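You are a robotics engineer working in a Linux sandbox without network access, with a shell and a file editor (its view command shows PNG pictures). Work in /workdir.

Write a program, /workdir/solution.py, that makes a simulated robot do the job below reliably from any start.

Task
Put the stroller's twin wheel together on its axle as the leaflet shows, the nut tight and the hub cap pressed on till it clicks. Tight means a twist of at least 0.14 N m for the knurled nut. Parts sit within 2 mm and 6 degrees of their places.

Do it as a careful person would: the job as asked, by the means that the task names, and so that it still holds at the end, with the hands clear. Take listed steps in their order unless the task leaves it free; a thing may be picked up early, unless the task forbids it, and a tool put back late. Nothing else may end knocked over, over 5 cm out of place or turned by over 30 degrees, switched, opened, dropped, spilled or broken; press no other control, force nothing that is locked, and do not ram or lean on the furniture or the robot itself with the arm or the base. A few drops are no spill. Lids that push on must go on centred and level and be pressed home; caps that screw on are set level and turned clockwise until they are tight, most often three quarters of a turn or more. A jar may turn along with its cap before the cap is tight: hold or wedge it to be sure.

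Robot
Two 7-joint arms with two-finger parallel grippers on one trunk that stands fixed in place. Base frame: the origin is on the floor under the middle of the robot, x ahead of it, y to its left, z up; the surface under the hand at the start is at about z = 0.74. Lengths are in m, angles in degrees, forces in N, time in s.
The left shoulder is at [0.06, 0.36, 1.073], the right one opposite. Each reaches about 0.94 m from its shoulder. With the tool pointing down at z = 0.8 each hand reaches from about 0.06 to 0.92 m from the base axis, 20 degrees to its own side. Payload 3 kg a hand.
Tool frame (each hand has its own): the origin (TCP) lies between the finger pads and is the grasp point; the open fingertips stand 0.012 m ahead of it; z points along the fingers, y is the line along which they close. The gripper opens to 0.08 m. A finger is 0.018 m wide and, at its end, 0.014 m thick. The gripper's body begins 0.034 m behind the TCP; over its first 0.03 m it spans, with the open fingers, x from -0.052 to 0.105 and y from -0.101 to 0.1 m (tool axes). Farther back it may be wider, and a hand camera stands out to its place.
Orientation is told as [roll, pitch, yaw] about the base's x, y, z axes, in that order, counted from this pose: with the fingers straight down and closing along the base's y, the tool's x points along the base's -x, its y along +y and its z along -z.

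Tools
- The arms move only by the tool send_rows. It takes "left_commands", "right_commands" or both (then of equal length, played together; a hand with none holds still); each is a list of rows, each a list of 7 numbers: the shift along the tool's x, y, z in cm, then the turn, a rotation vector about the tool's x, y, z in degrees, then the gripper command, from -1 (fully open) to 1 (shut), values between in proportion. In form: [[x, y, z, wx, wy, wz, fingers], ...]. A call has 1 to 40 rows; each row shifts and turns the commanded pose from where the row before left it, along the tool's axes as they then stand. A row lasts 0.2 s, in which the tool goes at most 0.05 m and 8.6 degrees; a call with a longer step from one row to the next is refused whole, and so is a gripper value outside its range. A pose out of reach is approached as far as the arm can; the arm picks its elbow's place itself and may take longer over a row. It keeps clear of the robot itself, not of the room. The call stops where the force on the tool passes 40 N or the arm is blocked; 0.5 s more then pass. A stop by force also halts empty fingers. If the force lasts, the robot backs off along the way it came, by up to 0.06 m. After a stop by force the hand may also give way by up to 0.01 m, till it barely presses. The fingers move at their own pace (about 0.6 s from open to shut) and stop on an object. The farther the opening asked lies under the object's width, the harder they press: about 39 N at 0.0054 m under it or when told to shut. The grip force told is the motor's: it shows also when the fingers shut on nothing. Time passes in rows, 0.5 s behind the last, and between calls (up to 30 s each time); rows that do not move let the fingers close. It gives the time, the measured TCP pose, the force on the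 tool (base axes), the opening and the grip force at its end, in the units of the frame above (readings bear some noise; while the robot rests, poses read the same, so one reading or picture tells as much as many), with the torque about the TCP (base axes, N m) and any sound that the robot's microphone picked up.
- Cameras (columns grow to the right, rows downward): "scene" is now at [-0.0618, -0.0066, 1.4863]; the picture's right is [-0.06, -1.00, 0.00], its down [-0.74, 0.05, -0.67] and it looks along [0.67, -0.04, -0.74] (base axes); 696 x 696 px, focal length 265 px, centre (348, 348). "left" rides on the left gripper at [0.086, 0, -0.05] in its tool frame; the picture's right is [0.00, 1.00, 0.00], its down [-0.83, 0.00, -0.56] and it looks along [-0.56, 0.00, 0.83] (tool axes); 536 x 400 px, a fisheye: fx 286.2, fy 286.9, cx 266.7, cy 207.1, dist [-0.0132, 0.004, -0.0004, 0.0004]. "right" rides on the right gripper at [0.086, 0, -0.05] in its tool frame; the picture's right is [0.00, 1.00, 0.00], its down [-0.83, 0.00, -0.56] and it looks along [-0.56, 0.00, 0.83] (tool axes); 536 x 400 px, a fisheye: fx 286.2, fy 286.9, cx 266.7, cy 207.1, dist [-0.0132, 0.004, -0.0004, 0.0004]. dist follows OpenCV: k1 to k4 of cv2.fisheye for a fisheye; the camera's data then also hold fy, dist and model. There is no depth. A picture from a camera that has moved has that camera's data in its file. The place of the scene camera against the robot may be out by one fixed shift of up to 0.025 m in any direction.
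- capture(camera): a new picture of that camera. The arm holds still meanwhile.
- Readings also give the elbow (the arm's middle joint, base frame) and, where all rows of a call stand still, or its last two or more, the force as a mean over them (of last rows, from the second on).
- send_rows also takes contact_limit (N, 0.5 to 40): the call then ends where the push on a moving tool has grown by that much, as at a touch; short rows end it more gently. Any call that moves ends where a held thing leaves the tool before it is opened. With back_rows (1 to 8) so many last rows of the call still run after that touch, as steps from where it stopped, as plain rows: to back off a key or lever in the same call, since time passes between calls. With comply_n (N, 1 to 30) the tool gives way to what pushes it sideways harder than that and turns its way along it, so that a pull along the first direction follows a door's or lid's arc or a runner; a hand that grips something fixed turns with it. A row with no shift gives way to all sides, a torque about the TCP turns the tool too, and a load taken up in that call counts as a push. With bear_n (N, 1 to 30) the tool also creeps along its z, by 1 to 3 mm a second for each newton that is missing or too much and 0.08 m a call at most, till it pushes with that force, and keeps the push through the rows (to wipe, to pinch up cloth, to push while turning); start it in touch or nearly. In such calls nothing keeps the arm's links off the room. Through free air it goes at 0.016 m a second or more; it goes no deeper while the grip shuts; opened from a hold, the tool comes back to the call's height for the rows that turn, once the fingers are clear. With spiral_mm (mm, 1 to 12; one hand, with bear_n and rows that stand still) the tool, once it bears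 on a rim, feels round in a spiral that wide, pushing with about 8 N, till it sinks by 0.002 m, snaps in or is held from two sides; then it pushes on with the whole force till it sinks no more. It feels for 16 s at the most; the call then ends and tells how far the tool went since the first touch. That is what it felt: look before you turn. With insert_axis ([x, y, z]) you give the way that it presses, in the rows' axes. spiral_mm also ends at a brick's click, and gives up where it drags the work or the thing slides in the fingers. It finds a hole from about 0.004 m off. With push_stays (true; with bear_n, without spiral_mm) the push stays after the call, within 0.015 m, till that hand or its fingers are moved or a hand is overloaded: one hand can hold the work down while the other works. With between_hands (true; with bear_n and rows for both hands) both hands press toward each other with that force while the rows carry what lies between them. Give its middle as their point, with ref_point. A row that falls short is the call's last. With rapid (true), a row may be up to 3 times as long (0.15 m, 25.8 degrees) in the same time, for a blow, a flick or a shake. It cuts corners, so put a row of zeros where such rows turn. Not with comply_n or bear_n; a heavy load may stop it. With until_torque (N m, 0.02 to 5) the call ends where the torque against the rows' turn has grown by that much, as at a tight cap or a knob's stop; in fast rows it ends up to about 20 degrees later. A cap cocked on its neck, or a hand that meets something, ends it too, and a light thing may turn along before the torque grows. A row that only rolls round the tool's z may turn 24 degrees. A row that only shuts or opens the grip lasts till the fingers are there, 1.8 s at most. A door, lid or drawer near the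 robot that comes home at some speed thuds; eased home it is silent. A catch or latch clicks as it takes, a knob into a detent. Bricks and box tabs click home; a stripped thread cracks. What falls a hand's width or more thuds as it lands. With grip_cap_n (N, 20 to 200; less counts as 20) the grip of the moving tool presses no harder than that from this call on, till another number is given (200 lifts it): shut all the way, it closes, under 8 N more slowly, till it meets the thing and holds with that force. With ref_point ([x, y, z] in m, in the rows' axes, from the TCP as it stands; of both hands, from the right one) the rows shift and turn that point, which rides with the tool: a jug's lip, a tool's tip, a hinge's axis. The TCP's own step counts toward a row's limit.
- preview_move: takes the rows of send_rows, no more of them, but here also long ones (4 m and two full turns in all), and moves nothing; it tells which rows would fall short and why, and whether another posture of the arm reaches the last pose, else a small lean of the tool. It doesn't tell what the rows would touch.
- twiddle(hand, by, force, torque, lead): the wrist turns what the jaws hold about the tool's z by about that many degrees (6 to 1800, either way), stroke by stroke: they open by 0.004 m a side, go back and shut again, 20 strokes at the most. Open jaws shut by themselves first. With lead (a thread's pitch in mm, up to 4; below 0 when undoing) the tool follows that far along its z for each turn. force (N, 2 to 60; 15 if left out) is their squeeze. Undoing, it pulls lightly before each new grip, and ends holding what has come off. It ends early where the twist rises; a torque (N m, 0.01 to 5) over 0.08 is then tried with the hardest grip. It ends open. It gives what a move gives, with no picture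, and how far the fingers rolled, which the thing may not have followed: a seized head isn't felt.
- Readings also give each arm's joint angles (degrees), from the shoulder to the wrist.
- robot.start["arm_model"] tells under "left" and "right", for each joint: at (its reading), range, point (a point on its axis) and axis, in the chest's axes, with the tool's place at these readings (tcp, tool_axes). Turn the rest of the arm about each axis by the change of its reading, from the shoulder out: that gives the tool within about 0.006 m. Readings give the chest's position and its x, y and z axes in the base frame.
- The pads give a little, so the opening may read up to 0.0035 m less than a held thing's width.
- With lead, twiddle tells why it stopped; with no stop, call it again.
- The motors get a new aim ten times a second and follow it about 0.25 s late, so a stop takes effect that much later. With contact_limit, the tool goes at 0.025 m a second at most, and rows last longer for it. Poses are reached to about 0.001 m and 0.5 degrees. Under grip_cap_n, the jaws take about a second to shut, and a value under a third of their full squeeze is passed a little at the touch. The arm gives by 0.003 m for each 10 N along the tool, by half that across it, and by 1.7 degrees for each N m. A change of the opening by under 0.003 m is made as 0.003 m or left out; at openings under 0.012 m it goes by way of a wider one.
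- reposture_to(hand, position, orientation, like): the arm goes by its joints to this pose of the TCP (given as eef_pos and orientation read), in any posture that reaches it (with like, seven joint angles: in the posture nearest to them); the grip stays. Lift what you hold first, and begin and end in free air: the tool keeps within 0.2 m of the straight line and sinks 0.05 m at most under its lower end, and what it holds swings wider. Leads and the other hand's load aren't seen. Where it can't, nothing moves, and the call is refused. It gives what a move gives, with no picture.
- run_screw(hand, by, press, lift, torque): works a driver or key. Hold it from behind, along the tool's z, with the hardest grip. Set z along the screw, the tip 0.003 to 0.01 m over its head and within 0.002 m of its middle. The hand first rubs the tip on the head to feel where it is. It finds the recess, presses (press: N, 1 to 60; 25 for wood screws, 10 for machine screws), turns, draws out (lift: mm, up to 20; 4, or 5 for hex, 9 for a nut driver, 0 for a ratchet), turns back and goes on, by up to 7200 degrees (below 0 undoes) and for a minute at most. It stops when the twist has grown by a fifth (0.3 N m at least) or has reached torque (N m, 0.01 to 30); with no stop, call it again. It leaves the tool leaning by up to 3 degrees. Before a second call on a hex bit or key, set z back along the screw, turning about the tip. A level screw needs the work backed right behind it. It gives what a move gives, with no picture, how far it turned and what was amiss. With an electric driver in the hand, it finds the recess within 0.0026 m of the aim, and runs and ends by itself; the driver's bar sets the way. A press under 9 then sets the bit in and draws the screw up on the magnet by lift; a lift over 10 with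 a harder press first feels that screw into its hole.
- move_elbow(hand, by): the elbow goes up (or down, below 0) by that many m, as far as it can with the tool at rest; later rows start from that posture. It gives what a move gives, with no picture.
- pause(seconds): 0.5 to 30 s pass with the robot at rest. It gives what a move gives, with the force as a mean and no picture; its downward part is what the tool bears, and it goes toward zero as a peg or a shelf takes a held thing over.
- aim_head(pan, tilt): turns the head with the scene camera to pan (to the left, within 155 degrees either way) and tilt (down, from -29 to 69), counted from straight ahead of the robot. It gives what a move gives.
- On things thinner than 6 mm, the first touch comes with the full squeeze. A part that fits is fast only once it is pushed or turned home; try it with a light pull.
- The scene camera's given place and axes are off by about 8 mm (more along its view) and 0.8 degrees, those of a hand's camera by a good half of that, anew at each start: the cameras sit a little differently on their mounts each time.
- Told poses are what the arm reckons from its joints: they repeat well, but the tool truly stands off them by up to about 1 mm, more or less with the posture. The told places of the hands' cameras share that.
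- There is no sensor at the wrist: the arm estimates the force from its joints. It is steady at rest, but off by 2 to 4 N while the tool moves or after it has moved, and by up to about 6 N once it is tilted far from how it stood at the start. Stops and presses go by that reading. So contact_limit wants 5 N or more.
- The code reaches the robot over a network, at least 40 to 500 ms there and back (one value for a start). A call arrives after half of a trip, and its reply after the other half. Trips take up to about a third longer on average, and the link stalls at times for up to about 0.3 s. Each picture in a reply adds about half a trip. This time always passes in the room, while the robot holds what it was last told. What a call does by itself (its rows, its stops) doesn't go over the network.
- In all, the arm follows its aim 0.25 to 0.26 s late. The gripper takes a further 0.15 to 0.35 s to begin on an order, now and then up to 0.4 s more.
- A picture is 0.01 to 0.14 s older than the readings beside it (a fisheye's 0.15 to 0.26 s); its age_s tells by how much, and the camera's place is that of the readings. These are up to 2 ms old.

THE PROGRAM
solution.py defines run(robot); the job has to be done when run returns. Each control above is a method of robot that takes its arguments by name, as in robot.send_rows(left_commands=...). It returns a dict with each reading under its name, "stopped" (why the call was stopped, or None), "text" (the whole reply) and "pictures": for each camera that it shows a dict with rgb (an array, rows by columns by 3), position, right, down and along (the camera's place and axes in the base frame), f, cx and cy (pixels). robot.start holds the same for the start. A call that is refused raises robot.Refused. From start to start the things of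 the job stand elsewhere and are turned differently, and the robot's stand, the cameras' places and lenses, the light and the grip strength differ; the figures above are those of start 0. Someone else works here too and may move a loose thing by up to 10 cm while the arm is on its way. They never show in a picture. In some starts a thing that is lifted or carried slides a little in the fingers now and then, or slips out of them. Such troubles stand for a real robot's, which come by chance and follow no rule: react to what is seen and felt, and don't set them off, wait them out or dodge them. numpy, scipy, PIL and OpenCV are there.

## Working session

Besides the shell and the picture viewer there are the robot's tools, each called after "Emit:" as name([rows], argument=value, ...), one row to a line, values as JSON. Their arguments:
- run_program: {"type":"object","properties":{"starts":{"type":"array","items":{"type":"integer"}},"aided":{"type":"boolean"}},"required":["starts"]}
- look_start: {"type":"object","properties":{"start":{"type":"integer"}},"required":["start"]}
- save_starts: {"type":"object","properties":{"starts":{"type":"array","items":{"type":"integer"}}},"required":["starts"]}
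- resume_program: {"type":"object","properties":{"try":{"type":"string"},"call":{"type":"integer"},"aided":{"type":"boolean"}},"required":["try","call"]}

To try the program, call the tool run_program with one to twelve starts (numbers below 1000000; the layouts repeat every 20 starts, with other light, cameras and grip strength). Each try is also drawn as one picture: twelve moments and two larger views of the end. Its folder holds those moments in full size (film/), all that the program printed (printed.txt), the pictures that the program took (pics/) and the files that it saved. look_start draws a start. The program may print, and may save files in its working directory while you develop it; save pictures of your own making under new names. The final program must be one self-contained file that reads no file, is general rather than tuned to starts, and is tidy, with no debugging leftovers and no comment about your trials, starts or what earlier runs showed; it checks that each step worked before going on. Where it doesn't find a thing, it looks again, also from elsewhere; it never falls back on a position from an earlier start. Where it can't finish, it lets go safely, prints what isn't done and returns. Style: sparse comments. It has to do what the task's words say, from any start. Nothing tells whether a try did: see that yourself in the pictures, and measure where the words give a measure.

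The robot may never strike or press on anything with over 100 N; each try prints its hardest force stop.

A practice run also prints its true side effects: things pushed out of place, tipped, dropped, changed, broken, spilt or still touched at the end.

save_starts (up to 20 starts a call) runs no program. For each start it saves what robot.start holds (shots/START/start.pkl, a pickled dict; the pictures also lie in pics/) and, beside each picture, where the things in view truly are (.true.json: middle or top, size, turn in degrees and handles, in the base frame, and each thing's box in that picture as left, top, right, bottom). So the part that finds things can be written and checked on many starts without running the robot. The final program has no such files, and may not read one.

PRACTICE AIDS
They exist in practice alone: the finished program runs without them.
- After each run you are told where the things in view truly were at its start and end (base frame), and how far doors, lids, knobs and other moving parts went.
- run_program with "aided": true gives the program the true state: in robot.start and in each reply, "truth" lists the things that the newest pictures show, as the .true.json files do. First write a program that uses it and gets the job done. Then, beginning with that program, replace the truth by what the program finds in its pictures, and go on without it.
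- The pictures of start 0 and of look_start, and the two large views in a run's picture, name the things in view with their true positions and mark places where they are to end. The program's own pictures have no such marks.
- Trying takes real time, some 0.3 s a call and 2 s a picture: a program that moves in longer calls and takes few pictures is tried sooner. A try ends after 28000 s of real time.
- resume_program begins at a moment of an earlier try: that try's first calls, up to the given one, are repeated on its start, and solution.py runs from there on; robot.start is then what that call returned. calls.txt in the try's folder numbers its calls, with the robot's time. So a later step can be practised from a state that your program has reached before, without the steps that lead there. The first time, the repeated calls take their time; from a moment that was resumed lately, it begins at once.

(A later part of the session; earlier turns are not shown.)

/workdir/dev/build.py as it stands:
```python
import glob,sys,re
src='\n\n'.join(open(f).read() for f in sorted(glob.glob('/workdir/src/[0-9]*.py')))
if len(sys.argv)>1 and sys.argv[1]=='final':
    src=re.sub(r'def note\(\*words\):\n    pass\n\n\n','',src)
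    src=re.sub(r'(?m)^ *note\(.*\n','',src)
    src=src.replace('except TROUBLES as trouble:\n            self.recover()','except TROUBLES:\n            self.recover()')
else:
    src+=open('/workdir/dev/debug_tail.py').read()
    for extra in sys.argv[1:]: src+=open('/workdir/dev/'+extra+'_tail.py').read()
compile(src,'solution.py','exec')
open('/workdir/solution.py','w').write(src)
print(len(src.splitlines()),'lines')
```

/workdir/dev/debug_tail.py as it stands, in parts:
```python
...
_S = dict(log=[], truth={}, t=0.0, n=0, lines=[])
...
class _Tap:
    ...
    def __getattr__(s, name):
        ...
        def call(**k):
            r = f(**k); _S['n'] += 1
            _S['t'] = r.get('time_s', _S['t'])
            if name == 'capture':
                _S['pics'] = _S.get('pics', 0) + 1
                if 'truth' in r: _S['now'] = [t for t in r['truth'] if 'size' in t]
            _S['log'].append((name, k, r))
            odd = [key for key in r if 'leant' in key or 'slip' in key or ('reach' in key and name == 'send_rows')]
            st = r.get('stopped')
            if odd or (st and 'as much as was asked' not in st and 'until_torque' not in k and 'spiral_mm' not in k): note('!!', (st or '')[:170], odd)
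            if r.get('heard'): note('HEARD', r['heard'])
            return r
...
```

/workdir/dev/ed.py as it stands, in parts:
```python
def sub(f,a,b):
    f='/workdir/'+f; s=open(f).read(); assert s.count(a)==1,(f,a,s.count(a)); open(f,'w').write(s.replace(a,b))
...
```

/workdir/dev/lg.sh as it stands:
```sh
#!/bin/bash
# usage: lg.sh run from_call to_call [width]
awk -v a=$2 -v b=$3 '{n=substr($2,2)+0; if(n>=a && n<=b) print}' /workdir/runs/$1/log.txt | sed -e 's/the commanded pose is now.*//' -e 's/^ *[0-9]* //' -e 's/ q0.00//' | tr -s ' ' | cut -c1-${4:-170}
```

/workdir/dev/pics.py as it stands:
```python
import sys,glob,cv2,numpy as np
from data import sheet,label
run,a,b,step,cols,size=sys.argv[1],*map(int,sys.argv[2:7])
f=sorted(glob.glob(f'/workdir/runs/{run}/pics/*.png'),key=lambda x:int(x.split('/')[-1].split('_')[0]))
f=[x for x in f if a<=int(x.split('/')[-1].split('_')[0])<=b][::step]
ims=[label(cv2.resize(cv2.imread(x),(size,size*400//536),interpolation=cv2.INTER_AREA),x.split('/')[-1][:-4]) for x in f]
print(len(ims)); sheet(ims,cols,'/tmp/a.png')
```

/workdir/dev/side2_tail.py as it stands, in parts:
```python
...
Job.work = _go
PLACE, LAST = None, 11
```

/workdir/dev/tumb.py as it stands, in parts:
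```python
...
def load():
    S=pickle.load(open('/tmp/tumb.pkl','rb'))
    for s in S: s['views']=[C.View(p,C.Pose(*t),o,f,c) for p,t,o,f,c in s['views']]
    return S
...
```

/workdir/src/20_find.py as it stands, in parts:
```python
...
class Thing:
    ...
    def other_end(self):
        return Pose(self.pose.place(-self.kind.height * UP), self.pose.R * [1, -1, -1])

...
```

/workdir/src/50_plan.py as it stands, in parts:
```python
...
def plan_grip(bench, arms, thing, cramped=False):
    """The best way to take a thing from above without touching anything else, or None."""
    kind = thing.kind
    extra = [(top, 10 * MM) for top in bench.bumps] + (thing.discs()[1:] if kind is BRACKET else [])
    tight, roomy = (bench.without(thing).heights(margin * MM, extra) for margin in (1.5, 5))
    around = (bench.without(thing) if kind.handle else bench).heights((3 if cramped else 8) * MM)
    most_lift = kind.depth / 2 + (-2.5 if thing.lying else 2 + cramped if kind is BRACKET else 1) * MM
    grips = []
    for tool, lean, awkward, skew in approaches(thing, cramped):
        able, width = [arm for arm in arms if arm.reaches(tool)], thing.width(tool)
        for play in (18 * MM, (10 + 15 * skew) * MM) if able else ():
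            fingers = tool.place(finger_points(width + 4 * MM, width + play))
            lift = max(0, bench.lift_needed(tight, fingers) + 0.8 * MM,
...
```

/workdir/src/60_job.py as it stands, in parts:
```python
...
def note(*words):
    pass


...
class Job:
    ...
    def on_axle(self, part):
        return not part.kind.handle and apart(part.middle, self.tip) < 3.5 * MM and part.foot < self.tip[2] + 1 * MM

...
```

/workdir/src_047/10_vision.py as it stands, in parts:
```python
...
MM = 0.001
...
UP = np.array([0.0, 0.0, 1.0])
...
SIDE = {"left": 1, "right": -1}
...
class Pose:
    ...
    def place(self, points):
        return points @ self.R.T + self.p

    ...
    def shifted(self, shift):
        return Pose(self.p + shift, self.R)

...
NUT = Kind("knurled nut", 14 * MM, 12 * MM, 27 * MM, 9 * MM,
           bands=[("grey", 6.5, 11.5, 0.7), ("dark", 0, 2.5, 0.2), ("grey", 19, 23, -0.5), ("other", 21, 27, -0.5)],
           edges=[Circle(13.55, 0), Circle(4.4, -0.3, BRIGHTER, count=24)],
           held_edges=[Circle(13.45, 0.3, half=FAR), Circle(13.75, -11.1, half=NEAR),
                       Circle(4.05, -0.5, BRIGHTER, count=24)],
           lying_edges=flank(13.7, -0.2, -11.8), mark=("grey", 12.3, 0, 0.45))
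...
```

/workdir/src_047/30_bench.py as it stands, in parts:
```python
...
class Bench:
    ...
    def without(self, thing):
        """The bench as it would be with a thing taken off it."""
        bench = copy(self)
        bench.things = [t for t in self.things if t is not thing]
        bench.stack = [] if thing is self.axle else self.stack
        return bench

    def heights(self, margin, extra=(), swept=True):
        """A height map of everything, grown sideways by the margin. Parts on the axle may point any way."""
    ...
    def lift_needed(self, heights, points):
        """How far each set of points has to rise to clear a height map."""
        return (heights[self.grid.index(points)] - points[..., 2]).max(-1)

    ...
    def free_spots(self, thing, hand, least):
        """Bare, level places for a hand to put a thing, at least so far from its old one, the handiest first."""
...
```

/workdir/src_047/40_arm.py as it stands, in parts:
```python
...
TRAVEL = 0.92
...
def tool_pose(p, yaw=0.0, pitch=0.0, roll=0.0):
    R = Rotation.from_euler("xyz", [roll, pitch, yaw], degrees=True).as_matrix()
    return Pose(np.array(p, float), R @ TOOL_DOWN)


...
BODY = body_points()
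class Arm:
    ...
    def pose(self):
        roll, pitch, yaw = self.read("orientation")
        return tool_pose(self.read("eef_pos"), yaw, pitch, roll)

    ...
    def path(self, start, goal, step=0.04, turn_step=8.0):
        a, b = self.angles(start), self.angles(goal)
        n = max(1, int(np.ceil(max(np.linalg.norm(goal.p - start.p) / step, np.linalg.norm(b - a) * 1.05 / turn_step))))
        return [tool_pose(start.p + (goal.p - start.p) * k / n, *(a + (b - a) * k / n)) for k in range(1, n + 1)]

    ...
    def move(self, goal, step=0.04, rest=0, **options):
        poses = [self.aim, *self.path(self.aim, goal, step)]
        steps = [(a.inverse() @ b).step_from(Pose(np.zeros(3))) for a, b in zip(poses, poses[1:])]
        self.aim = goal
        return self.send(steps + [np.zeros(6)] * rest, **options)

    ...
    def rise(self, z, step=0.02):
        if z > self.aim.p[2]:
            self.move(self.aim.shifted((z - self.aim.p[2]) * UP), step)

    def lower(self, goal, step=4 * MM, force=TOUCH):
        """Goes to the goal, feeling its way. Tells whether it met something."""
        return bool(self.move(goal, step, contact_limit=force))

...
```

```bash
cd /workdir; cp dev/final_047.py solution.py; bash dev/lg.sh 049_start803 105 300 190 | grep -v "posture\|   dz"
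```

```text
#113 p24 axle right moved [ 0.41 -0.59] share 0.94 [0.94 0.94]
#113 p24 in hand [ 0. 0.8 0.4 -0.3 -0.3 -0. ] share 0.79 [nut 0.669,0.035,0.8838 t1 err -0.2,-0.4,-1.2 T180 axleyaw [-90.0]]
#115 p24 enter False 7.1 [-0.1, -0.9, 2.0]
#117 p25 in hand [-0.1 -0.2 -0.4 -0. 0.1 -0. ] share 0.88 [nut 0.669,0.035,0.8634 t0 err -0.3,-0.2,-0.6 T180 axleyaw [-90.0]]
#117 p25 entered? off 0.4 sunk 6.6 tilt 0.1
#118 p25 wind 48 left 242 z 0.8694 [-0.02, 0.03, 0.08] [-5.8, -3.9, 12.7] 0.0262 False
#120 p26 in hand [ 0. -0.1 -0.2 -0.2 -0.6 -0. ] share 0.87 [nut 0.669,0.035,0.8594 t0 err -0.1,0.2,-0.6 T180 axleyaw [-90.0]]
#120 p26 thread: sunk 10.6
#124 p26 SETBACK the thread did not take the nut
#135 p28 axle left moved [-0.19 0.52] share 0.96 [0.96 0.96]
#143 p30 axle left moved [0.12 0.07] share 0.99 [0.99 0.99]
#143 p30 dz -1.6 dxy 0.5 tilt 5.6 share 0.74 colour 1.00
#143 p30 dz -1.6 dxy 0.5 tilt 5.6 share 0.74 colour 1.00
#143 p30 dz -1.4 dxy 0.6 tilt 6.0 share 0.71 colour 1.00
#143 p30 dz -1.6 dxy 0.6 tilt 5.1 share 0.74 colour 1.00
#143 p30 on axle -1.6 [nut 0.668,0.036,0.8604 t0 err 0.3,0.6,0.4 T180 axleyaw [-90.0]]
#143 p30 COAX ('left', array([-100., -42., 0.])) [nut 0.668,0.036,0.8604 t0 err 0.3,0.6,0.4 T180 axleyaw [-90.0]]
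#163 p30 HEARD thud
#165 p30 !! stopped in row 14 (left hand): the held thing left the tool; 
#165 p30 HEARD thud
#165 p30 SETBACK the knurled nut slipped out of the fingers
#176 p32 axle left moved [0.05 0.08] share 0.98 [0.98 0.98]
#182 p34 inspect [nut 0.644,0.151,0.7466 t21 q0.43 err -24.7,-103.1,-16.4 T90 axleyaw [-90.0]] [nut 0.669,0.253,0.7637 t90 q0.53 err -0.4,-0.9,0.7 T90 axleyaw [-90.0]] [nut 0.673,0.114,0.757
#182 p34 grip left [-162. -24. 0.] open 0.045 firm 0 gr 0 cost 15.8 [nut 0.669,0.253,0.7637 t90 err -0.4,-0.9,0.7 T90 axleyaw [-90.0]]
#188 p35 pregrasp [ 0.3 0.63 -0. ] share 0.65
#198 p35 took 0.0252 [nut 0.669,0.253,0.7834 t93 err 0.2,-0.9,20.4 T90 axleyaw [-90.0]]
#205 p35 laid [ 0.31 0.05 -0.7 ] [18. 48. 0.] [nut 0.670,0.254,0.7600 t21 err 1.3,0.1,-3.0 T90 axleyaw [-90.0]]
#215 p37 inspect [nut 0.672,0.255,0.7560 t0 q0.94 err 0.1,-0.5,-0.0 T180 axleyaw [-90.0]] [nut 0.643,0.151,0.7481 t26 q0.44 err -29.2,-104.4,-7.9 T180 axleyaw [-90.0]] [nut 0.675,0.122,0.760
#215 p37 grip left [-50. -0. 0.] open 0.045 firm 1 gr 0 cost 0.0 [nut 0.672,0.255,0.7560 t0 err 0.1,-0.5,-0.0 T180 axleyaw [-90.0]]
#219 p38 pregrasp [0.29 0.41 0. ] share 0.65
#225 p38 took 0.0269 [nut 0.673,0.256,0.7753 t0 err 0.7,0.5,19.3 T180 axleyaw [-90.0]]
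#236 p40 axle left moved [-0.14 -0.33] share 0.93 [0.93 0.93]
#236 p40 in hand [ 0.1 0.1 0.2 0. 0.3 -0. ] share 0.81 [nut 0.668,0.036,0.8840 t0 err 0.2,-0.5,0.0 T180 axleyaw [-90.0]]
#238 p40 enter False 7.7 [-0.8, -1.2, -0.1]
#240 p41 in hand [ 0.3 0.1 0.1 -0. -1.3 0. ] share 0.80 [nut 0.668,0.035,0.8624 t1 err 0.2,0.3,-0.6 T180 axleyaw [-90.0]]
#240 p41 entered? off 0.0 sunk 7.6 tilt 1.1
#241 p41 wind 48 left 242 z 0.8671 [0.05, 0.05, 0.02] [-5.8, 2.8, 14.4] 0.0269 False
#243 p42 in hand [-0.2 -0. -0.6 0.2 0.1 0. ] share 0.64 [nut 0.668,0.035,0.8574 t1 err -0.6,0.2,0.4 T179 axleyaw [-90.0]]
#243 p42 thread: sunk 12.6
#247 p42 SETBACK the thread did not take the nut
#254 p44 axle left moved [0.29 0.46] share 0.97 [0.97 0.97]
#261 p46 axle left moved [-0.27 -0.21] share 0.96 [0.96 0.96]
#261 p46 dz -0.2 dxy 1.0 tilt 2.3 share 0.24 colour 1.00
#261 p46 dz 5.5 dxy 0.3 tilt 20.1 share 0.21 colour 0.79
#261 p46 dz 2.0 dxy 0.3 tilt 21.0 share 0.38 colour 0.90
#261 p46 dz 1.4 dxy 0.1 tilt 14.6 share 0.25 colour 0.91
#261 p46 on axle None [nut 0.668,0.036,0.8620 t0 err 0.2,0.6,5.0 T180 axleyaw [-90.0]]
#269 p48 axle left moved [0.37 0.22] share 0.98 [0.98 0.98]
#269 p48 dz -2.5 dxy 0.2 tilt 7.4 share 0.31 colour 1.00
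#269 p48 dz -1.9 dxy 0.7 tilt 14.4 share 0.39 colour 1.00
#269 p48 dz 5.5 dxy 0.6 tilt 23.7 share 0.24 colour 0.87
#269 p48 dz -2.1 dxy 0.9 tilt 20.5 share 0.44 colour 1.00
#269 p48 on axle None [nut 0.669,0.036,0.8620 t0 err 0.6,0.8,5.0 T180 axleyaw [-90.0]]
#279 p50 axle left moved [-0.25 0.02] share 0.96 [0.96 0.96]
#279 p50 dz -0.7 dxy 1.3 tilt 4.8 share 0.31 colour 0.98
#279 p50 dz -0.2 dxy 0.6 tilt 15.1 share 0.30 colour 0.93
#279 p50 dz 5.6 dxy 0.7 tilt 10.7 share 0.30 colour 0.84
#279 p50 dz -2.0 dxy 0.6 tilt 16.3 share 0.34 colour 0.96
#279 p50 on axle None [nut 0.668,0.036,0.8620 t0 err 0.3,0.8,5.0 T180 axleyaw [-90.0]]
#288 p52 inspect [nut 0.644,0.146,0.7516 t19 q0.45 err -24.4,110.6,-105.4 T180 axleyaw [-90.0]] [nut 0.687,0.125,0.7593 t25 q0.22 err 19.0,90.1,-97.7 T180 axleyaw [-90.0]]
#294 p54 inspect [nut 0.643,0.151,0.7471 t28 q0.41 err -24.5,116.5,-109.9 T180 axleyaw [-90.0]] [nut 0.731,0.110,0.7560 t0 q0.20 err 63.3,74.8,-101.0 T180 axleyaw [-90.0]] [nut 0.699,0.113,0
```

```bash
cd /workdir/dev; python3 - <<'E'
import pickle,numpy as np
np.set_printoptions(suppress=True,precision=4,linewidth=200)
L=pickle.load(open('/workdir/runs/049_start803/tap.pkl','rb'))
for i in range(143,167):
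    n,k,r=L[i]
    rows=k.get('left_commands')
    print(i,n,len(rows) if rows else '',{a:b for a,b in k.items() if 'commands' not in a and a in('contact_limit',)},r.get('left_eef_pos'),r.get('left_orientation'),r.get('left_grip_width'),r.get('left_grasp_force'),r.get('left_wrist_force'),(r.get('stopped') or '')[:40],r.get('heard') or '')
E
python3 pics.py 049_start803 135 215 1 4 400
```

```text
143 capture  {} None None None None None  
144 send_rows 1 {} [0.6672, 0.0354, 0.9295] [-0.1, 0.2, -50.7] 0.0799 0.0 [0.4, -0.3, 0.0]  
145 send_rows 5 {} [0.6678, 0.0375, 0.9299] [0.3, -21.1, -75.6] 0.0799 0.1 [-2.0, -2.0, 0.0]  
146 reposture_to  {} [0.6684, 0.0381, 0.93] [0.2, -21.1, -75.5] 0.0799 0.0 [-1.4, -0.7, -0.4]  
147 send_rows 5 {} [0.6691, 0.0406, 0.931] [0.4, -41.9, -100.0] 0.0799 0.1 [-1.8, -1.5, 0.5]  
148 reposture_to  {} [0.6692, 0.0403, 0.9303] [-0.3, -42.1, -99.5] 0.0799 0.1 [-2.4, -0.5, 0.6]  
149 send_rows 9 {'contact_limit': 10} [0.6686, 0.0401, 0.8889] [-0.4, -42.0, -99.4] 0.0799 0.1 [-1.8, -1.5, 2.4]  
150 send_rows 3 {} [0.6685, 0.0401, 0.8892] [0.3, -41.9, -99.9] 0.0449 0.0 [-1.6, -1.5, 2.3]  
151 send_rows 2 {} [0.6695, 0.0405, 0.8893] [0.3, -41.9, -99.9] 0.0449 0.2 [-1.3, -1.3, 1.8]  
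152 send_rows 2 {} [0.6695, 0.0404, 0.8893] [0.3, -41.9, -99.9] 0.0449 0.1 [-1.4, -1.2, 1.8]  
153 send_rows 2 {} [0.6695, 0.0404, 0.8893] [0.3, -41.9, -99.9] 0.0449 0.2 [-1.1, -1.1, 1.7]  
154 send_rows 2 {} [0.6695, 0.0404, 0.8893] [0.3, -41.9, -99.9] 0.0449 0.2 [-1.2, -1.0, 1.8]  
155 send_rows 2 {} [0.6695, 0.0404, 0.8893] [0.3, -41.9, -99.9] 0.0449 0.0 [-1.3, -1.0, 1.7]  
156 send_rows 19 {'contact_limit': 7} [0.6685, 0.0399, 0.8665] [0.3, -41.9, -99.9] 0.0449 0.1 [-0.9, -1.8, 1.6]  
157 send_rows 1 {} [0.6685, 0.0399, 0.8665] [0.3, -41.9, -99.9] 0.0449 0.1 [-0.9, -1.8, 1.6]  
158 send_rows 2 {} [0.6685, 0.0399, 0.8664] [0.3, -41.9, -99.9] 0.0252 43.4 [-0.9, -1.9, 1.5]  
159 send_rows 11 {} [0.6691, 0.0406, 0.8868] [0.3, -41.9, -99.9] 0.0252 44.2 [-2.4, -3.0, -0.4]  
160 send_rows 3 {} [0.669, 0.0407, 0.9296] [0.3, -41.8, -99.9] 0.0252 43.5 [-3.7, -1.3, -1.2]  
161 send_rows 7 {} [0.6715, 0.1129, 0.9295] [0.0, -13.2, -59.8] 0.0252 43.6 [0.1, -0.8, -0.1]  
162 reposture_to  {} [0.672, 0.1123, 0.93] [0.1, -13.2, -59.8] 0.0252 43.7 [-0.6, 0.8, -1.8]  
163 send_rows 7 {} [0.673, 0.1834, 0.9298] [0.0, 16.0, -19.9] 0.0252 44.1 [0.3, -1.9, -0.8]  thud
164 send_rows 7 {} [0.6756, 0.2558, 0.9306] [-0.1, 45.2, 19.9] 0.0252 43.7 [0.8, -3.7, -1.6]  
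165 send_rows 31 {'contact_limit': 7} [0.6754, 0.2557, 0.8659] [-0.1, 45.2, 19.9] 0.0 33.9 [1.3, -1.2, 0.1] stopped in row 14 (left hand): the held  thud
166 send_rows 2 {} [0.6754, 0.2557, 0.8658] [-0.1, 45.1, 19.9] 0.0379 0.1 [1.2, -1.3, 0.1]  
0Traceback (most recent call last):
  File "/workdir/dev/pics.py", line 7, in <module>
    print(len(ims)); sheet(ims,cols,'/tmp/a.png')
                     ~~~~~^^^^^^^^^^^^^^^^^^^^^^^
  File "/workdir/dev/data.py", line 26, in sheet
    cv2.imwrite(out,np.vstack([np.hstack(ims[i:i+cols]) for i in range(0,len(ims),cols)]))
                    ~~~~~~~~~^^^^^^^^^^^^^^^^^^^^^^^^^^^^^^^^^^^^^^^^^^^^^^^^^^^^^^^^^^^^
    return _nx.concatenate(arrs, 0, dtype=dtype, casting=casting)
           ~~~~~~~~~~~~~~~^^^^^^^^^^^^^^^^^^^^^^^^^^^^^^^^^^^^^^^
ValueError: need at least one array to concatenate
```

```bash
cd /workdir/dev; python3 - <<'E'
from ed import *
P='src/50_plan.py'
sub(P,'''    tight, roomy = (bench.without(thing)''','''    if kind is NUT and thing.inverted and not thing.lying:
        # Any deeper, the fingertips would take the washer along.
        extra += [(thing.other_end.p + 1 * MM * UP, 25 * MM)]
    tight, roomy = (bench.without(thing)''')
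sub('dev/debug_tail.py','''            r = f(**k); _S['n'] += 1
''','''            if _S['n'] > _S.get('limit', 1600): raise TimeoutError('call limit')
            r = f(**k); _S['n'] += 1
''')
E
echo "_S['limit'] = 420" >> n803_tail.py; python3 build.py n803
```

```text
2059 lines
```

Emit:
resume_program(try="047_start803", call=708, aided=true)

```text
start 803: the program ran to its end; ended at 2266 s after 421 calls; force stops 0; side effects: none; picture: runs/050_start803/film.png
truly, at the start (base frame, m): axle wheel middle [0.668, 0.035, 0.807], turned -90.0 degrees; brake ring middle [0.585, 0.17, 0.754], turned -171.0 degrees; nylon washer middle [0.623, 0.26, 0.759], turned -90.0 degrees; ball bearing middle [0.693, 0.295, 0.761], turned -90.0 degrees; spacer sleeve middle [0.874, 0.258, 0.746], turned -91.0 degrees; ball bearing middle [0.693, 0.355, 0.761], turned -90.0 degrees; nylon washer middle [0.623, 0.315, 0.759], turned -90.0 degrees; loose wheel middle [0.767, -0.177, 0.763], turned -122.0 degrees; nylon washer middle [0.623, 0.37, 0.759], turned -90.0 degrees; leg bracket middle [0.821, 0.135, 0.766], turned 108.0 degrees; knurled nut middle [0.552, -0.035, 0.753], turned 58.0 degrees; hub cap middle [0.706, -0.323, 0.765], turned 47.0 degrees; blue work board middle [0.708, 0.035, 0.749], turned -90.0 degrees
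truly, at the end (base frame, m): axle wheel middle [0.674, 0.033, 0.807], turned -97.0 degrees; brake ring middle [0.674, 0.033, 0.78], turned 149.0 degrees; loose wheel middle [0.674, 0.033, 0.838], turned -103.0 degrees; leg bracket middle [0.675, 0.034, 0.805], turned -107.0 degrees; knurled nut middle [0.674, 0.033, 0.862], turned -107.0 degrees; hub cap middle [0.674, 0.033, 0.859], turned 77.0 degrees; blue work board middle [0.709, 0.035, 0.749], turned -90.0 degrees; twin wheel leaflet middle [0.984, -0.026, 0.873], turned -91.0 degrees
File "solution.py", line 1103, in move
    return self.send(steps + [np.zeros(6)] * rest, **options)
           ~~~~~~~~~^^^^^^^^^^^^^^^^^^^^^^^^^^^^^^^^^^^^^^^^^
  File "solution.py", line 1076, in send
    stopped = self.call(self.robot.send_rows, **{f"{self.hand}_commands": rows[first:first + 40]}, **options)
  File "solution.py", line 1057, in call
    reply = control(**arguments)
  File "solution.py", line 2008, in call
    if _S['n'] > _S.get('limit', 1600): raise TimeoutError('call limit')
                                        ^^^^^^^^^^^^^^^^^^^^^^^^^^^^^^^^
TimeoutError: call limit

cpu 14 s; flags: #124 p26  thread did not take the nut | #144 p30 COAX ('left', array([-90., -42.,   0.])) [nut 0.668,0.035,0.8600 t0 q0.00 er spirals 0
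```

```bash
cd /workdir; bash dev/lg.sh 050_start803 120 430 150 | grep -v "posture\|   dz\|wind\|centre\| axle left\| axle right\|^#[0-9]* p[0-9]* dz"; cd dev; python3 - <<'E'
import pickle
L=pickle.load(open('/workdir/runs/050_start803/tap.pkl','rb'))
for i,(n,k,r) in enumerate(L):
    if n=='capture' and 120<i<260: print(i,[t['centre'] for t in r.get('truth',[]) if 'washer' in t['name']],end='; ')
E
sed -e 's/^PLACE, LAST = None, 11/PLACE, LAST = None, 5; _S["limit"] = 260/' side2_tail.py > b805_tail.py; python3 build.py b805
```

```text
#120 p26 in hand [ 0.1 -0.1 -0.1 0. -0.7 0. ] share 0.89 [nut 0.669,0.035,0.8596 t1 err -0.1,-0.6,-0.4 T180 axleyaw [-90.0]]
#120 p26 thread: sunk 10.4
#124 p26 SETBACK the thread did not take the nut
#144 p30 on axle -2.0 [nut 0.668,0.035,0.8600 t0 err -0.7,-0.5,0.0 T180 axleyaw [-90.0]]
#144 p30 COAX ('left', array([-90., -42., 0.])) [nut 0.668,0.035,0.8600 t0 err -0.7,-0.5,0.0 T180 axleyaw [-90.0]]
#166 p30 laid [ 0.21 -0.7 -0.77] [15. 45. -0.] [nut 0.670,0.253,0.7635 t93 err 1.2,217.3,-96.5 T180 axleyaw [-90.0]]
#177 p32 inspect [nut 0.671,0.251,0.7637 t90 q0.63 err -0.6,0.1,0.7 T90 axleyaw [-90.0]] [nut 0.682,0.116,0.7600 t20 q0.38 err 10.1,-135.1,-3.0 T90 ax
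#177 p32 grip left [ 15. -12. -0.] open 0.045 firm 0 gr 0 cost 18.4 [nut 0.671,0.251,0.7637 t90 err -0.6,0.1,0.7 T90 axleyaw [-90.0]]
#181 p33 pregrasp [-0.1 0.19 -0. ] share 0.73
#191 p33 took 0.0252 [nut 0.671,0.252,0.7826 t93 err -1.3,0.9,19.6 T90 axleyaw [-90.0]]
#196 p33 laid [ 0.89 -0.2 -0.83] [30. 48. -0.] [nut 0.671,0.254,0.7618 t33 err -1.1,2.8,-1.2 T90 axleyaw [-90.0]]
#207 p35 inspect [nut 0.675,0.256,0.7560 t0 q0.95 err 0.2,0.2,-0.0 T0 axleyaw [-90.0]] [nut 0.665,0.121,0.7706 t29 q0.41 err -9.5,-135.0,14.6 T0 axley
#207 p35 grip left [-50. -0. -0.] open 0.045 firm 1 gr 0 cost 0.0 [nut 0.675,0.256,0.7560 t0 err 0.2,0.2,-0.0 T0 axleyaw [-90.0]]
#211 p36 pregrasp [-0.38 0.62 0. ] share 0.64
#218 p36 took 0.0264 [nut 0.674,0.257,0.7757 t0 err -0.7,0.6,19.7 T0 axleyaw [-90.0]]
#228 p38 in hand [-0.2 0. -0.1 0.1 0.4 -0. ] share 0.80 [nut 0.668,0.037,0.8853 t1 err -0.2,-0.4,0.3 T0 axleyaw [-90.0]]
#235 p38 enter True 0.5 [0.7, -1.7, 1.8]
#237 p39 in hand [-0.2 -0. -0. 0. 0.5 -0. ] share 0.79 [nut 0.668,0.035,0.8695 t1 err -0.7,0.2,0.5 T0 axleyaw [-90.0]]
#237 p39 entered? off 0.5 sunk 0.5 tilt 0.6
#238 p39 thread: sunk 1.5
#241 p39 twist 0.01 spring 0.0
#256 p40 twist 0.02 spring 0.0
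#268 p41 twist 0.04 spring -0.1
#280 p42 twist 0.02 spring 0.1
#295 p43 twist 0.02 spring 0.0
#307 p44 twist 0.01 spring 0.0
#322 p45 twist 0.02 spring 0.1
#337 p46 twist 0.19 spring 0.1
#352 p47 twist 0.52 spring -0.1
#365 p48 twist 0.51 spring -0.1
#375 p50 on axle -0.6 [nut 0.674,0.033,0.8614 t0 err 0.2,0.3,-0.6 T0 axleyaw [-97.0]]
#375 p50 == hub cap
#390 p54 inspect [cap 0.708,-0.323,0.7645 t0 q0.94 err 0.6,-0.2,-0.5 T0]
#390 p54 grip right [50. -0. 0.] open 0.061 firm 1 gr 0 cost 0.1 [cap 0.708,-0.323,0.7645 t0 err 0.6,-0.2,-0.5 T0]
#394 p55 pregrasp [-0.14 0.31 0. ] share 0.56
#404 p55 took 0.0432 [cap 0.707,-0.323,0.7848 t0 err 0.3,-0.2,19.8 T0]
#414 p57 in hand [ 0.1 -0.2 0.3 0.1 0.5 -0. ] share 0.87 [cap 0.674,0.033,0.8965 t0 err -0.6,0.9,-1.5 T0]
#416 p57 enter False 6.9 [-1.4, -1.4, 1.5]
#418 p58 in hand [-0.1 -0.1 0.1 -0.1 0.1 0. ] share 0.92 [cap 0.674,0.034,0.8757 t0 err -0.5,0.8,-1.3 T0]
#418 p58 entered? off 0.6 sunk 6.8 tilt 0.2
#419 p58 cap 8 23.1 [-1.3, -1.9, 2.0] 
#420 p58 HEARD snap
#420 p58 cap 14 24.2 [-1.3, -2.0, 1.5] snap
#421 p58 CRASH 1173, in let_go
132 []; 135 []; 140 []; 144 []; 174 [[0.668, 0.035, 0.853]]; 177 [[0.668, 0.035, 0.853]]; 181 []; 204 [[0.668, 0.035, 0.853]]; 207 [[0.668, 0.035, 0.853]]; 211 []; 224 [[0.668, 0.035, 0.853]]; 228 [[0.668, 0.035, 0.853]]; 237 [[0.668, 0.035, 0.853]]; 243 [[0.668, 0.035, 0.853]]; 258 [[0.669, 0.035, 0.853]]; 2062 lines
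```

Emit:
resume_program(try="047_start805", call=329, aided=true)

```text
start 805: the program ran to its end; ended at 734 s after 180 calls; force stops 0; side effects: none; picture: runs/051_start805/film.png
truly, at the start (base frame, m): axle wheel middle [0.604, -0.003, 0.807], turned 89.0 degrees; brake ring middle [0.434, 0.047, 0.744], turned -163.0 degrees; nylon washer middle [0.573, 0.21, 0.759], turned -90.0 degrees; ball bearing middle [0.643, 0.245, 0.761], turned -90.0 degrees; spacer sleeve middle [0.598, 0.166, 0.761], turned -71.0 degrees; ball bearing middle [0.643, 0.305, 0.761], turned -90.0 degrees; nylon washer middle [0.573, 0.265, 0.759], turned -90.0 degrees; loose wheel middle [0.667, -0.205, 0.763], turned 30.0 degrees; nylon washer middle [0.573, 0.32, 0.759], turned -90.0 degrees; leg bracket middle [0.766, 0.194, 0.766], turned 86.0 degrees; knurled nut middle [0.514, -0.13, 0.756], turned 51.0 degrees; hub cap middle [0.489, -0.317, 0.76], turned -166.0 degrees; blue work board middle [0.658, -0.015, 0.749], turned -90.0 degrees
truly, at the end (base frame, m): axle wheel middle [0.604, -0.003, 0.807], turned 89.0 degrees; brake ring middle [0.604, -0.003, 0.78], turned -172.0 degrees; ball bearing middle [0.643, 0.305, 0.761], turned -90.0 degrees; loose wheel middle [0.667, -0.205, 0.763], turned 30.0 degrees; leg bracket middle [0.606, -0.002, 0.805], turned -130.0 degrees; knurled nut middle [0.553, -0.195, 0.756], turned 47.0 degrees; hub cap middle [0.488, -0.317, 0.76], turned -166.0 degrees
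The twin wheel is assembled, with the nut tight and the cap clicked on.
cpu 12 s; flags:  spirals 0
```

```bash
cd /workdir; bash dev/lg.sh 051_start805 60 430 190 | grep -v "posture\|   dz\|wind\|centre\| axle left\| axle right\|^#[0-9]* p[0-9]* dz\|stock"; cat dev/t_far.py; sed -n 1,40p dev/offline.py
```

```text
#71 p17 calibrate right [-4.6 -3.8 -3.6] [ 0.02 0.59 -0.04] share 0.89 [wheel 0.604,-0.003,0.8070 t0 err -0.1,0.2,0.0 T0]
#71 p17 == leg bracket
#87 p21 inspect [brack 0.836,0.189,0.7560 t0 q0.71 err 0.1,1.6,0.0 T180]
#87 p21 grip left [ 6. -30. 0.] open 0.056 firm 0 gr 1 cost 23.4 [brack 0.836,0.189,0.7560 t0 q0.51 err 0.1,1.6,0.0 T180]
#92 p22 pregrasp [-1.2 -0.89 0. ] share 0.49
#100 p22 took 0.0361 [brack 0.834,0.188,0.7746 t0 err -1.7,0.8,18.6 T180]
#107 p22 laid [0.5 0.5 0.51] [ 36. -30. 0.] [brack 0.402,-0.032,0.7565 t0 err -433.6,-218.5,0.5 T180]
#131 p26 inspect [brack 0.403,-0.029,0.7560 t0 q0.62 err -0.8,0.3,0.0 T180]
#131 p26 grip right [101. -0. 0.] open 0.056 firm 1 gr 0 cost 0.0 [brack 0.403,-0.029,0.7560 t0 q0.51 err -0.8,0.3,0.0 T180]
#136 p27 pregrasp [ 0.36 -0.46 0. ] share 0.72
#146 p27 took 0.037 [brack 0.404,-0.029,0.7756 t0 err -0.3,-0.2,19.6 T180]
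#156 p29 in hand [-0.2 0.2 -0.2 0.2 0.4 -0. ] share 0.78 [brack 0.604,-0.003,0.8953 t1 err -0.6,-0.3,0.3 T180]
#163 p29 enter False 7.4 [0.4, 1.4, 0.6]
#165 p30 in hand [ 0.1 0.1 -0.2 -0. 0. 0. ] share 0.79 [brack 0.604,-0.002,0.8727 t0 err 0.3,-0.3,-0.3 T179]
#165 p30 entered? off 0.7 sunk 7.3 tilt 0.2
#166 p30 sink False -0.1 [-0.3, 1.3, -1.7]
#177 p32 on axle 0.6 [brack 0.604,-0.003,0.8057 t0 err -2.0,-0.9,0.7 T179]
from offline import *
import sys
job=stock(sys.argv[1]); b=job.bench; print('back',b.back,'centre',b.centre)
for kind,xs,ys,yaws in ((C.BRACKET,(0.84,0.865,0.89),np.arange(-0.08,0.2,0.04),(90,-90,110,-70)),(C.WHEEL,(0.83,0.86),np.arange(-0.3,-0.1,0.04),(0,)),(C.SPACER,(0.86,0.885,0.905),np.arange(0.06,0.36,0.04),(0,)),(C.RING,(0.76,0.82),np.arange(-0.1,0.2,0.04),(0,))):
    print(kind.name,'y',np.round(ys,2))
    for yaw in yaws:
        for x in xs:
            row=[]
            for y in ys:
                t=C.Thing(kind,C.Pose(np.r_[x,y,C.BOARD+kind.height],C.yaw_turn(yaw))); b.things=[b.axle,t]
                g=C.plan_grip(b,job.arms_near(t.pose.p),t)
                row.append('   ----  ' if not g else '%s%4.0f,%3.0f'%('F' if g.firm else ' ',*g.arm.angles(g.tool)[1:]))
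            print(yaw,x,' '.join(row),flush=True)
import sys; sys.path.insert(0,'/workdir/dev')
from data import *
C=load_src(); MM=1e-3; np.set_printoptions(suppress=True,precision=3,linewidth=200)
def captures(run):
    log=pickle.load(open(f'/workdir/runs/{run}/tap.pkl','rb'))
    out=[]
    for n,(name,k,r) in enumerate(log):
        if name=='capture':
            h=k['camera']; pr=log[n-1][2]
            ro,pi,ya=pr[h+'_orientation']; pic=r['pictures'][h]; pic['truth']=r.get('truth')
            out.append((h,pic,C.tool_pose(pr[h+'_eef_pos'],ya,pi,ro),pr[h+'_grip_width']))
    return log,out
class Fake:
    pass
def stock(run):
    log,caps=captures(run); rb=Fake(); rb.start=log[0][2]
    job=C.Job(rb); job.k=0
    def view(i):
        h,pic,tool,w=caps[i]; arm=[a for a in job.arms if a.hand==h][0]
        return C.View(pic,tool,w,arm.mount_fix,arm.cast)
    def vf(arm,place,yaw):
        job.k+=1; assert caps[job.k-1][0]==arm.hand; return view(job.k-1)
    job.view_from=vf; job.view=view; job.caps=caps
    job.take_stock(*C.SURVEYS[0])
    return job
def show(t): return '%s %s tilt %.0f q%.2f'%(t.kind.name,t.middle,t.pose.tilt,t.score)
```

```bash
cd /workdir; python3 - <<'E'
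import json,glob,collections
R=collections.defaultdict(dict)
for d in sorted(glob.glob('shots/*'),key=lambda x:int(x.split('/')[1])):
    s=int(d.split('/')[1])
    for f in glob.glob(d+'/**/*.true.json',recursive=True):
        j=json.load(open(f)); j=j if isinstance(j,list) else j.get('things',j)
        for t in j:
            if 'tilt' in t and t['tilt']>60: R[t['name']][s]=t['tilt']
print(dict(R), len(glob.glob('shots/*')))
E
grep -l "brack[^]]*T1[78]" runs/*/log.txt | tr '\n' ' '; cat > solution.py <<'E'
def run(robot):
    print(robot.start["text"][:900])
    r = robot.capture(camera="left")
    print([t for t in r.get("truth", []) if "brack" in t["name"]])
E
```

```text
{'spacer sleeve': {3: 90}} 20
runs/021_start43/log.txt runs/042_start713/log.txt runs/044_start713/log.txt runs/051_start805/log.txt 
```

Emit:
resume_program(try="047_start805", call=318, aided=true)

```text
start 805: the program ran to its end; ended at 462 s after 1 calls; force stops 0; side effects: sw bracket is still touched; picture: runs/052_start805/film.png
truly, at the start (base frame, m): axle wheel middle [0.604, -0.003, 0.807], turned 89.0 degrees; brake ring middle [0.434, 0.047, 0.744], turned -163.0 degrees; nylon washer middle [0.573, 0.21, 0.759], turned -90.0 degrees; ball bearing middle [0.643, 0.245, 0.761], turned -90.0 degrees; spacer sleeve middle [0.598, 0.166, 0.761], turned -71.0 degrees; ball bearing middle [0.643, 0.305, 0.761], turned -90.0 degrees; nylon washer middle [0.573, 0.265, 0.759], turned -90.0 degrees; loose wheel middle [0.667, -0.205, 0.763], turned 30.0 degrees; nylon washer middle [0.573, 0.32, 0.759], turned -90.0 degrees; leg bracket middle [0.766, 0.194, 0.766], turned 86.0 degrees; knurled nut middle [0.514, -0.13, 0.756], turned 51.0 degrees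; hub cap middle [0.489, -0.317, 0.76], turned -166.0 degrees; blue work board middle [0.658, -0.015, 0.749], turned -90.0 degrees
truly, at the end (base frame, m): axle wheel middle [0.604, -0.003, 0.807], turned 89.0 degrees; brake ring middle [0.604, -0.003, 0.78], turned -172.0 degrees; ball bearing middle [0.643, 0.305, 0.761], turned -90.0 degrees; nylon washer middle [0.573, 0.265, 0.759], turned -90.0 degrees; loose wheel middle [0.667, -0.205, 0.763], turned 30.0 degrees; leg bracket middle [0.766, 0.194, 0.786], turned 86.0 degrees; knurled nut middle [0.553, -0.195, 0.756], turned 47.0 degrees; hub cap middle [0.488, -0.317, 0.76], turned -166.0 degrees; orange toddler top middle [0.929, 0.368, 0.764], its own corners (two of the hem, then the upper outer ends) [[0.942, 0.465, 0.745], [1.017, 0.282, 0.743], [0.953, 0.325, 0.748], [0.874, 0.363, 0.743]], the middle of its top edge [0.995, 0.392, 0.741], 20% lying open; blue work board middle [0.658, -0.015, 0.749], turned -90.0 degrees; twin wheel leaflet middle [0.944, -0.038, 0.873], turned -92.0 degrees
time_s: 461.4
left_eef_pos: [0.7664, 0.1965, 0.8055]
left_orientation: [-0.2, 0.0, -85.3]
left_wrist_force: [-0.6, -0.1, 0.2]
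left_moment: [0.12, -0.04, 0.07]
left_grip_width: 0.0372
left_grasp_force: 19.9
left_joint angles: [5.4, 51.4, 9.8, 81.0, -10.1, 48.6, -67.0]
left_elbow: [0.355, 0.318, 1.207]
right_eef_pos: [0.4993, -0.3801, 0.9799]
right_orientation: [-0.1, 0.2, 90.0]
right_wrist_force: [0.9, 0.0, 0.2]
right_moment: [0.15, 0.11, 0.03]
right_grip_width: 0.0375
right_grasp_force: 0.0
right_joint angles: [-0.8, -11.0, -1.8, 145.8, -0.8, 45.1, -92.0]
right_elbow: [0.0811, -0.3631, 1.399]
left joints allow a turn about the tool's z of: [160.0, -210.0]
chest position: [-0.0, -0.0001, 1.0731]
chest axes: [[1.0, 0.0, 0.0], [0.0, 1.0, 0.0], [0.0, 0.0, 1.0]]
head pan, tilt: [-4.8, 46.4]
[{'name': 'leg bracket', 'centre': [0.766, 0.194, 0.786], 'size': [0.181, 0.038, 0.032], 'yaw': 86.0, 'tilt': 0, 'foot_top_z': [0.77, 0.802]}]
```

```bash
cd /workdir; cp dev/final_047.py solution.py; ls runs/0[1-4]*/log.txt | wc -l; grep -h -o "SETBACK the [a-z ]* slipped" runs/0[1-4]*/log.txt | sort | uniq -c; cat dev/tumble_tail.py; cat dev/recover_tail.py | head -40
```

```text
145
      4 SETBACK the axle wheel slipped
     17 SETBACK the bearing slipped
      3 SETBACK the brake ring slipped
      8 SETBACK the hub cap slipped
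     20 SETBACK the knurled nut slipped
     11 SETBACK the leg bracket slipped
      4 SETBACK the loose wheel slipped
     10 SETBACK the spacer sleeve slipped
     14 SETBACK the washer slipped


def _truth(kind, near):
    ts = [t for t in _S.get('now', []) if t['name'] == _NAMES[kind.name]]
    return min(ts, key=lambda t: apart(np.array(t['centre']), near)) if ts else None
def _tumble(self, part, rng):
    arm = self.pick_up(part).arm
    spot = self.bench.free_spots(part, arm.hand, 0)[0]
    if part.kind is BRACKET:
        yaw = arm.middle_yaw(spot) + rng.uniform(-20, 20); x = arm.hold.R[:, 0]
        pose = tool_pose(np.r_[spot[:2], 0.93], yaw, *(rng.uniform(45, 60) * np.abs(x[[1, 0]])))
    else:
        pose = tool_pose(np.r_[spot[:2], 0.93], -90 * SIDE[arm.hand] + rng.uniform(-20, 20), rng.uniform(60, 80))
    pose = pose.shifted([0, max(0, 0.1 - pose.p[1] * SIDE[arm.hand]) * SIDE[arm.hand] * 0, 0])
    self.travel(arm, pose)
    low = max(self.bench.lift_needed(self.bench.without(part).heights(0.01), arm.aim.place(BODY)) + 0.015, 0.83 - arm.aim.p[2])
    arm.lower(arm.aim.shifted(low * UP), 5 * MM, 10)
    arm.unclasp(); arm.rest(8); arm.withdraw()
    part.lose(spot); note('TUMBLED', part.kind.name)
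def _collect(self):
    for arm in self.arms:
        arm.move(tool_pose([min(arm.aim.p[0], 0.46), arm.aim.p[1], 0.98]))
    self.take_stock(*SURVEYS[0])
    rng = np.random.default_rng(int(abs(self.arms[0].mount_fix[0]) * 1e9))
    for part in [t for k in (CAP, NUT, BEARING, BRACKET, SPACER) for t in self.bench.things if t.kind is k]:
        if self.attempt(_tumble, self, part, rng):
            place = part.pose.p
            with suppress(Setback):
                self.views_of(place); t = _truth(part.kind, place)
                if t:
                    place = np.array(t['centre']); self.views_of(place); self.views_of(place, 60)
                    t = _truth(part.kind, place) or t
                    note('SAMPLE', part.kind.name.split()[-1], np.round(t['centre'], 3), 'tilt', t['tilt'])
                    part.pose, part.lost = Pose(place + part.kind.height / 2 * UP, yaw_turn(t['yaw'])), False
                    print(part.kind.name.split()[-1], int(t['tilt']), end='; ')
Job.work = _collect


def _truth(kind, near):
    ts = [t for t in _S.get('now', []) if t['name'] == _NAMES[kind.name]]
    return min(ts, key=lambda t: apart(np.array(t['centre']), near)) if ts else None
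def _tumble(self, part, rng):
    arm = self.pick_up(part).arm
    spot = self.bench.free_spots(part, arm.hand, 0)[0]
    if part.kind is BRACKET:
        yaw = arm.middle_yaw(spot) + rng.uniform(-20, 20); x = arm.hold.R[:, 0]
        pose = tool_pose(np.r_[spot[:2], 0.93], yaw, *(rng.uniform(45, 60) * np.abs(x[[1, 0]])))
    else:
        pose = tool_pose(np.r_[spot[:2], 0.93], -90 * SIDE[arm.hand] + rng.uniform(-20, 20), rng.uniform(60, 80))
    pose = pose.shifted([0, max(0, 0.1 - pose.p[1] * SIDE[arm.hand]) * SIDE[arm.hand] * 0, 0])
    self.travel(arm, pose)
    low = max(self.bench.lift_needed(self.bench.without(part).heights(0.01), arm.aim.place(BODY)) + 0.015, 0.83 - arm.aim.p[2])
    arm.lower(arm.aim.shifted(low * UP), 5 * MM, 10)
    arm.unclasp(); arm.rest(8); arm.withdraw()
    part.lose(spot); note('TUMBLED', part.kind.name)
def _fetch(self, part):
    arm = self.fetch(part); arm.look()
    t = _truth(part.kind, arm.carried.middle); note('FETCHED', arm.carried)
    print('->', t and int(t['tilt']), end='; ')
    self.lay_down(arm)
def _collect(self):
    for arm in self.arms:
        arm.move(tool_pose([min(arm.aim.p[0], 0.46), arm.aim.p[1], 0.98]))
    self.take_stock(*SURVEYS[0]); self.stand_axle()
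    rng = np.random.default_rng(int(abs(self.arms[0].mount_fix[0]) * 1e9))
    for kind, n in ((CAP, 2), (NUT, 2), (BEARING, 3), (SPACER, 1)):
        part = [t for t in self.bench.things if t.kind is kind][0]
        for _ in range(n):
            if self.attempt(_tumble, self, part, rng):
                self.views_of(part.pose.p); t = _truth(kind, part.pose.p)
                note('SAMPLE', kind.name, t); print(kind.name.split()[-1], t and int(t['tilt']), end=' ')
                if not t or 20 < t['tilt'] < (181 if kind is CAP else 160):
                    if not any(self.attempt(_fetch, self, part) for _ in range(3)): print('FAILED', end='; '); break
                else: print(end='; ')
Job.work = _collect
```

```bash
cd /workdir/dev; cat > drop_tail.py <<'E'


_S['limit'], _S['flagw'] = 1900, 260
_DROPS = {'leg bracket': 1, 'loose wheel': 1, 'brake ring': 1, 'hub cap': 1, 'knurled nut': 1}
_travel = Job.travel
def _drop_travel(self, arm, goal):
    name = arm.thing and arm.thing.kind.name
    if name and _DROPS.get(name, 0) > 0 and self.bench.next_kind is arm.thing.kind and not self.on_axle(arm.carried):
        _DROPS[name] -= 1
        rng = _S.setdefault('rng', np.random.default_rng(int(abs(self.arms[0].mount_fix[0]) * 1e9)))
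        if name == 'knurled nut':
            spot = self.bench.free_spots(arm.thing, arm.hand, 0)[0]
            _travel(self, arm, tool_pose(np.r_[spot[:2], 0.93], -90 * SIDE[arm.hand] + rng.uniform(-20, 20), rng.uniform(60, 80)))
            low = max(self.bench.lift_needed(self.bench.without(arm.thing).heights(0.01), arm.aim.place(BODY)) + 0.015, 0.83 - arm.aim.p[2])
            arm.lower(arm.aim.shifted(low * UP), 5 * MM, 10)
            nxt = arm.aim
        elif rng.random() < 0.4:
            arm.rise(arm.aim.p[2] + rng.uniform(0.02, 0.08)); nxt = arm.aim.shifted(0.04 * UP)
        else:
            safe = max(TRAVEL, *(0.885 - (BODY @ pose.R.T)[:, 2].min() for pose in (arm.aim, goal)))
            arm.rise(safe); way = arm.path(arm.aim, goal.shifted(max(0, safe - goal.p[2]) * UP), 0.03)
            k = int(rng.uniform(0, 0.6) * len(way))
            if k: _travel(self, arm, way[k - 1])
            nxt = way[min(k + 2, len(way) - 1)]
        note('DROP', arm.carried)
        arm.opening = arm.span + 7 * MM
        arm.move(nxt, 0.03, rest=4)
    _travel(self, arm, goal)
Job.travel = _drop_travel
E
python3 build.py drop
```

```text
2060 lines
```

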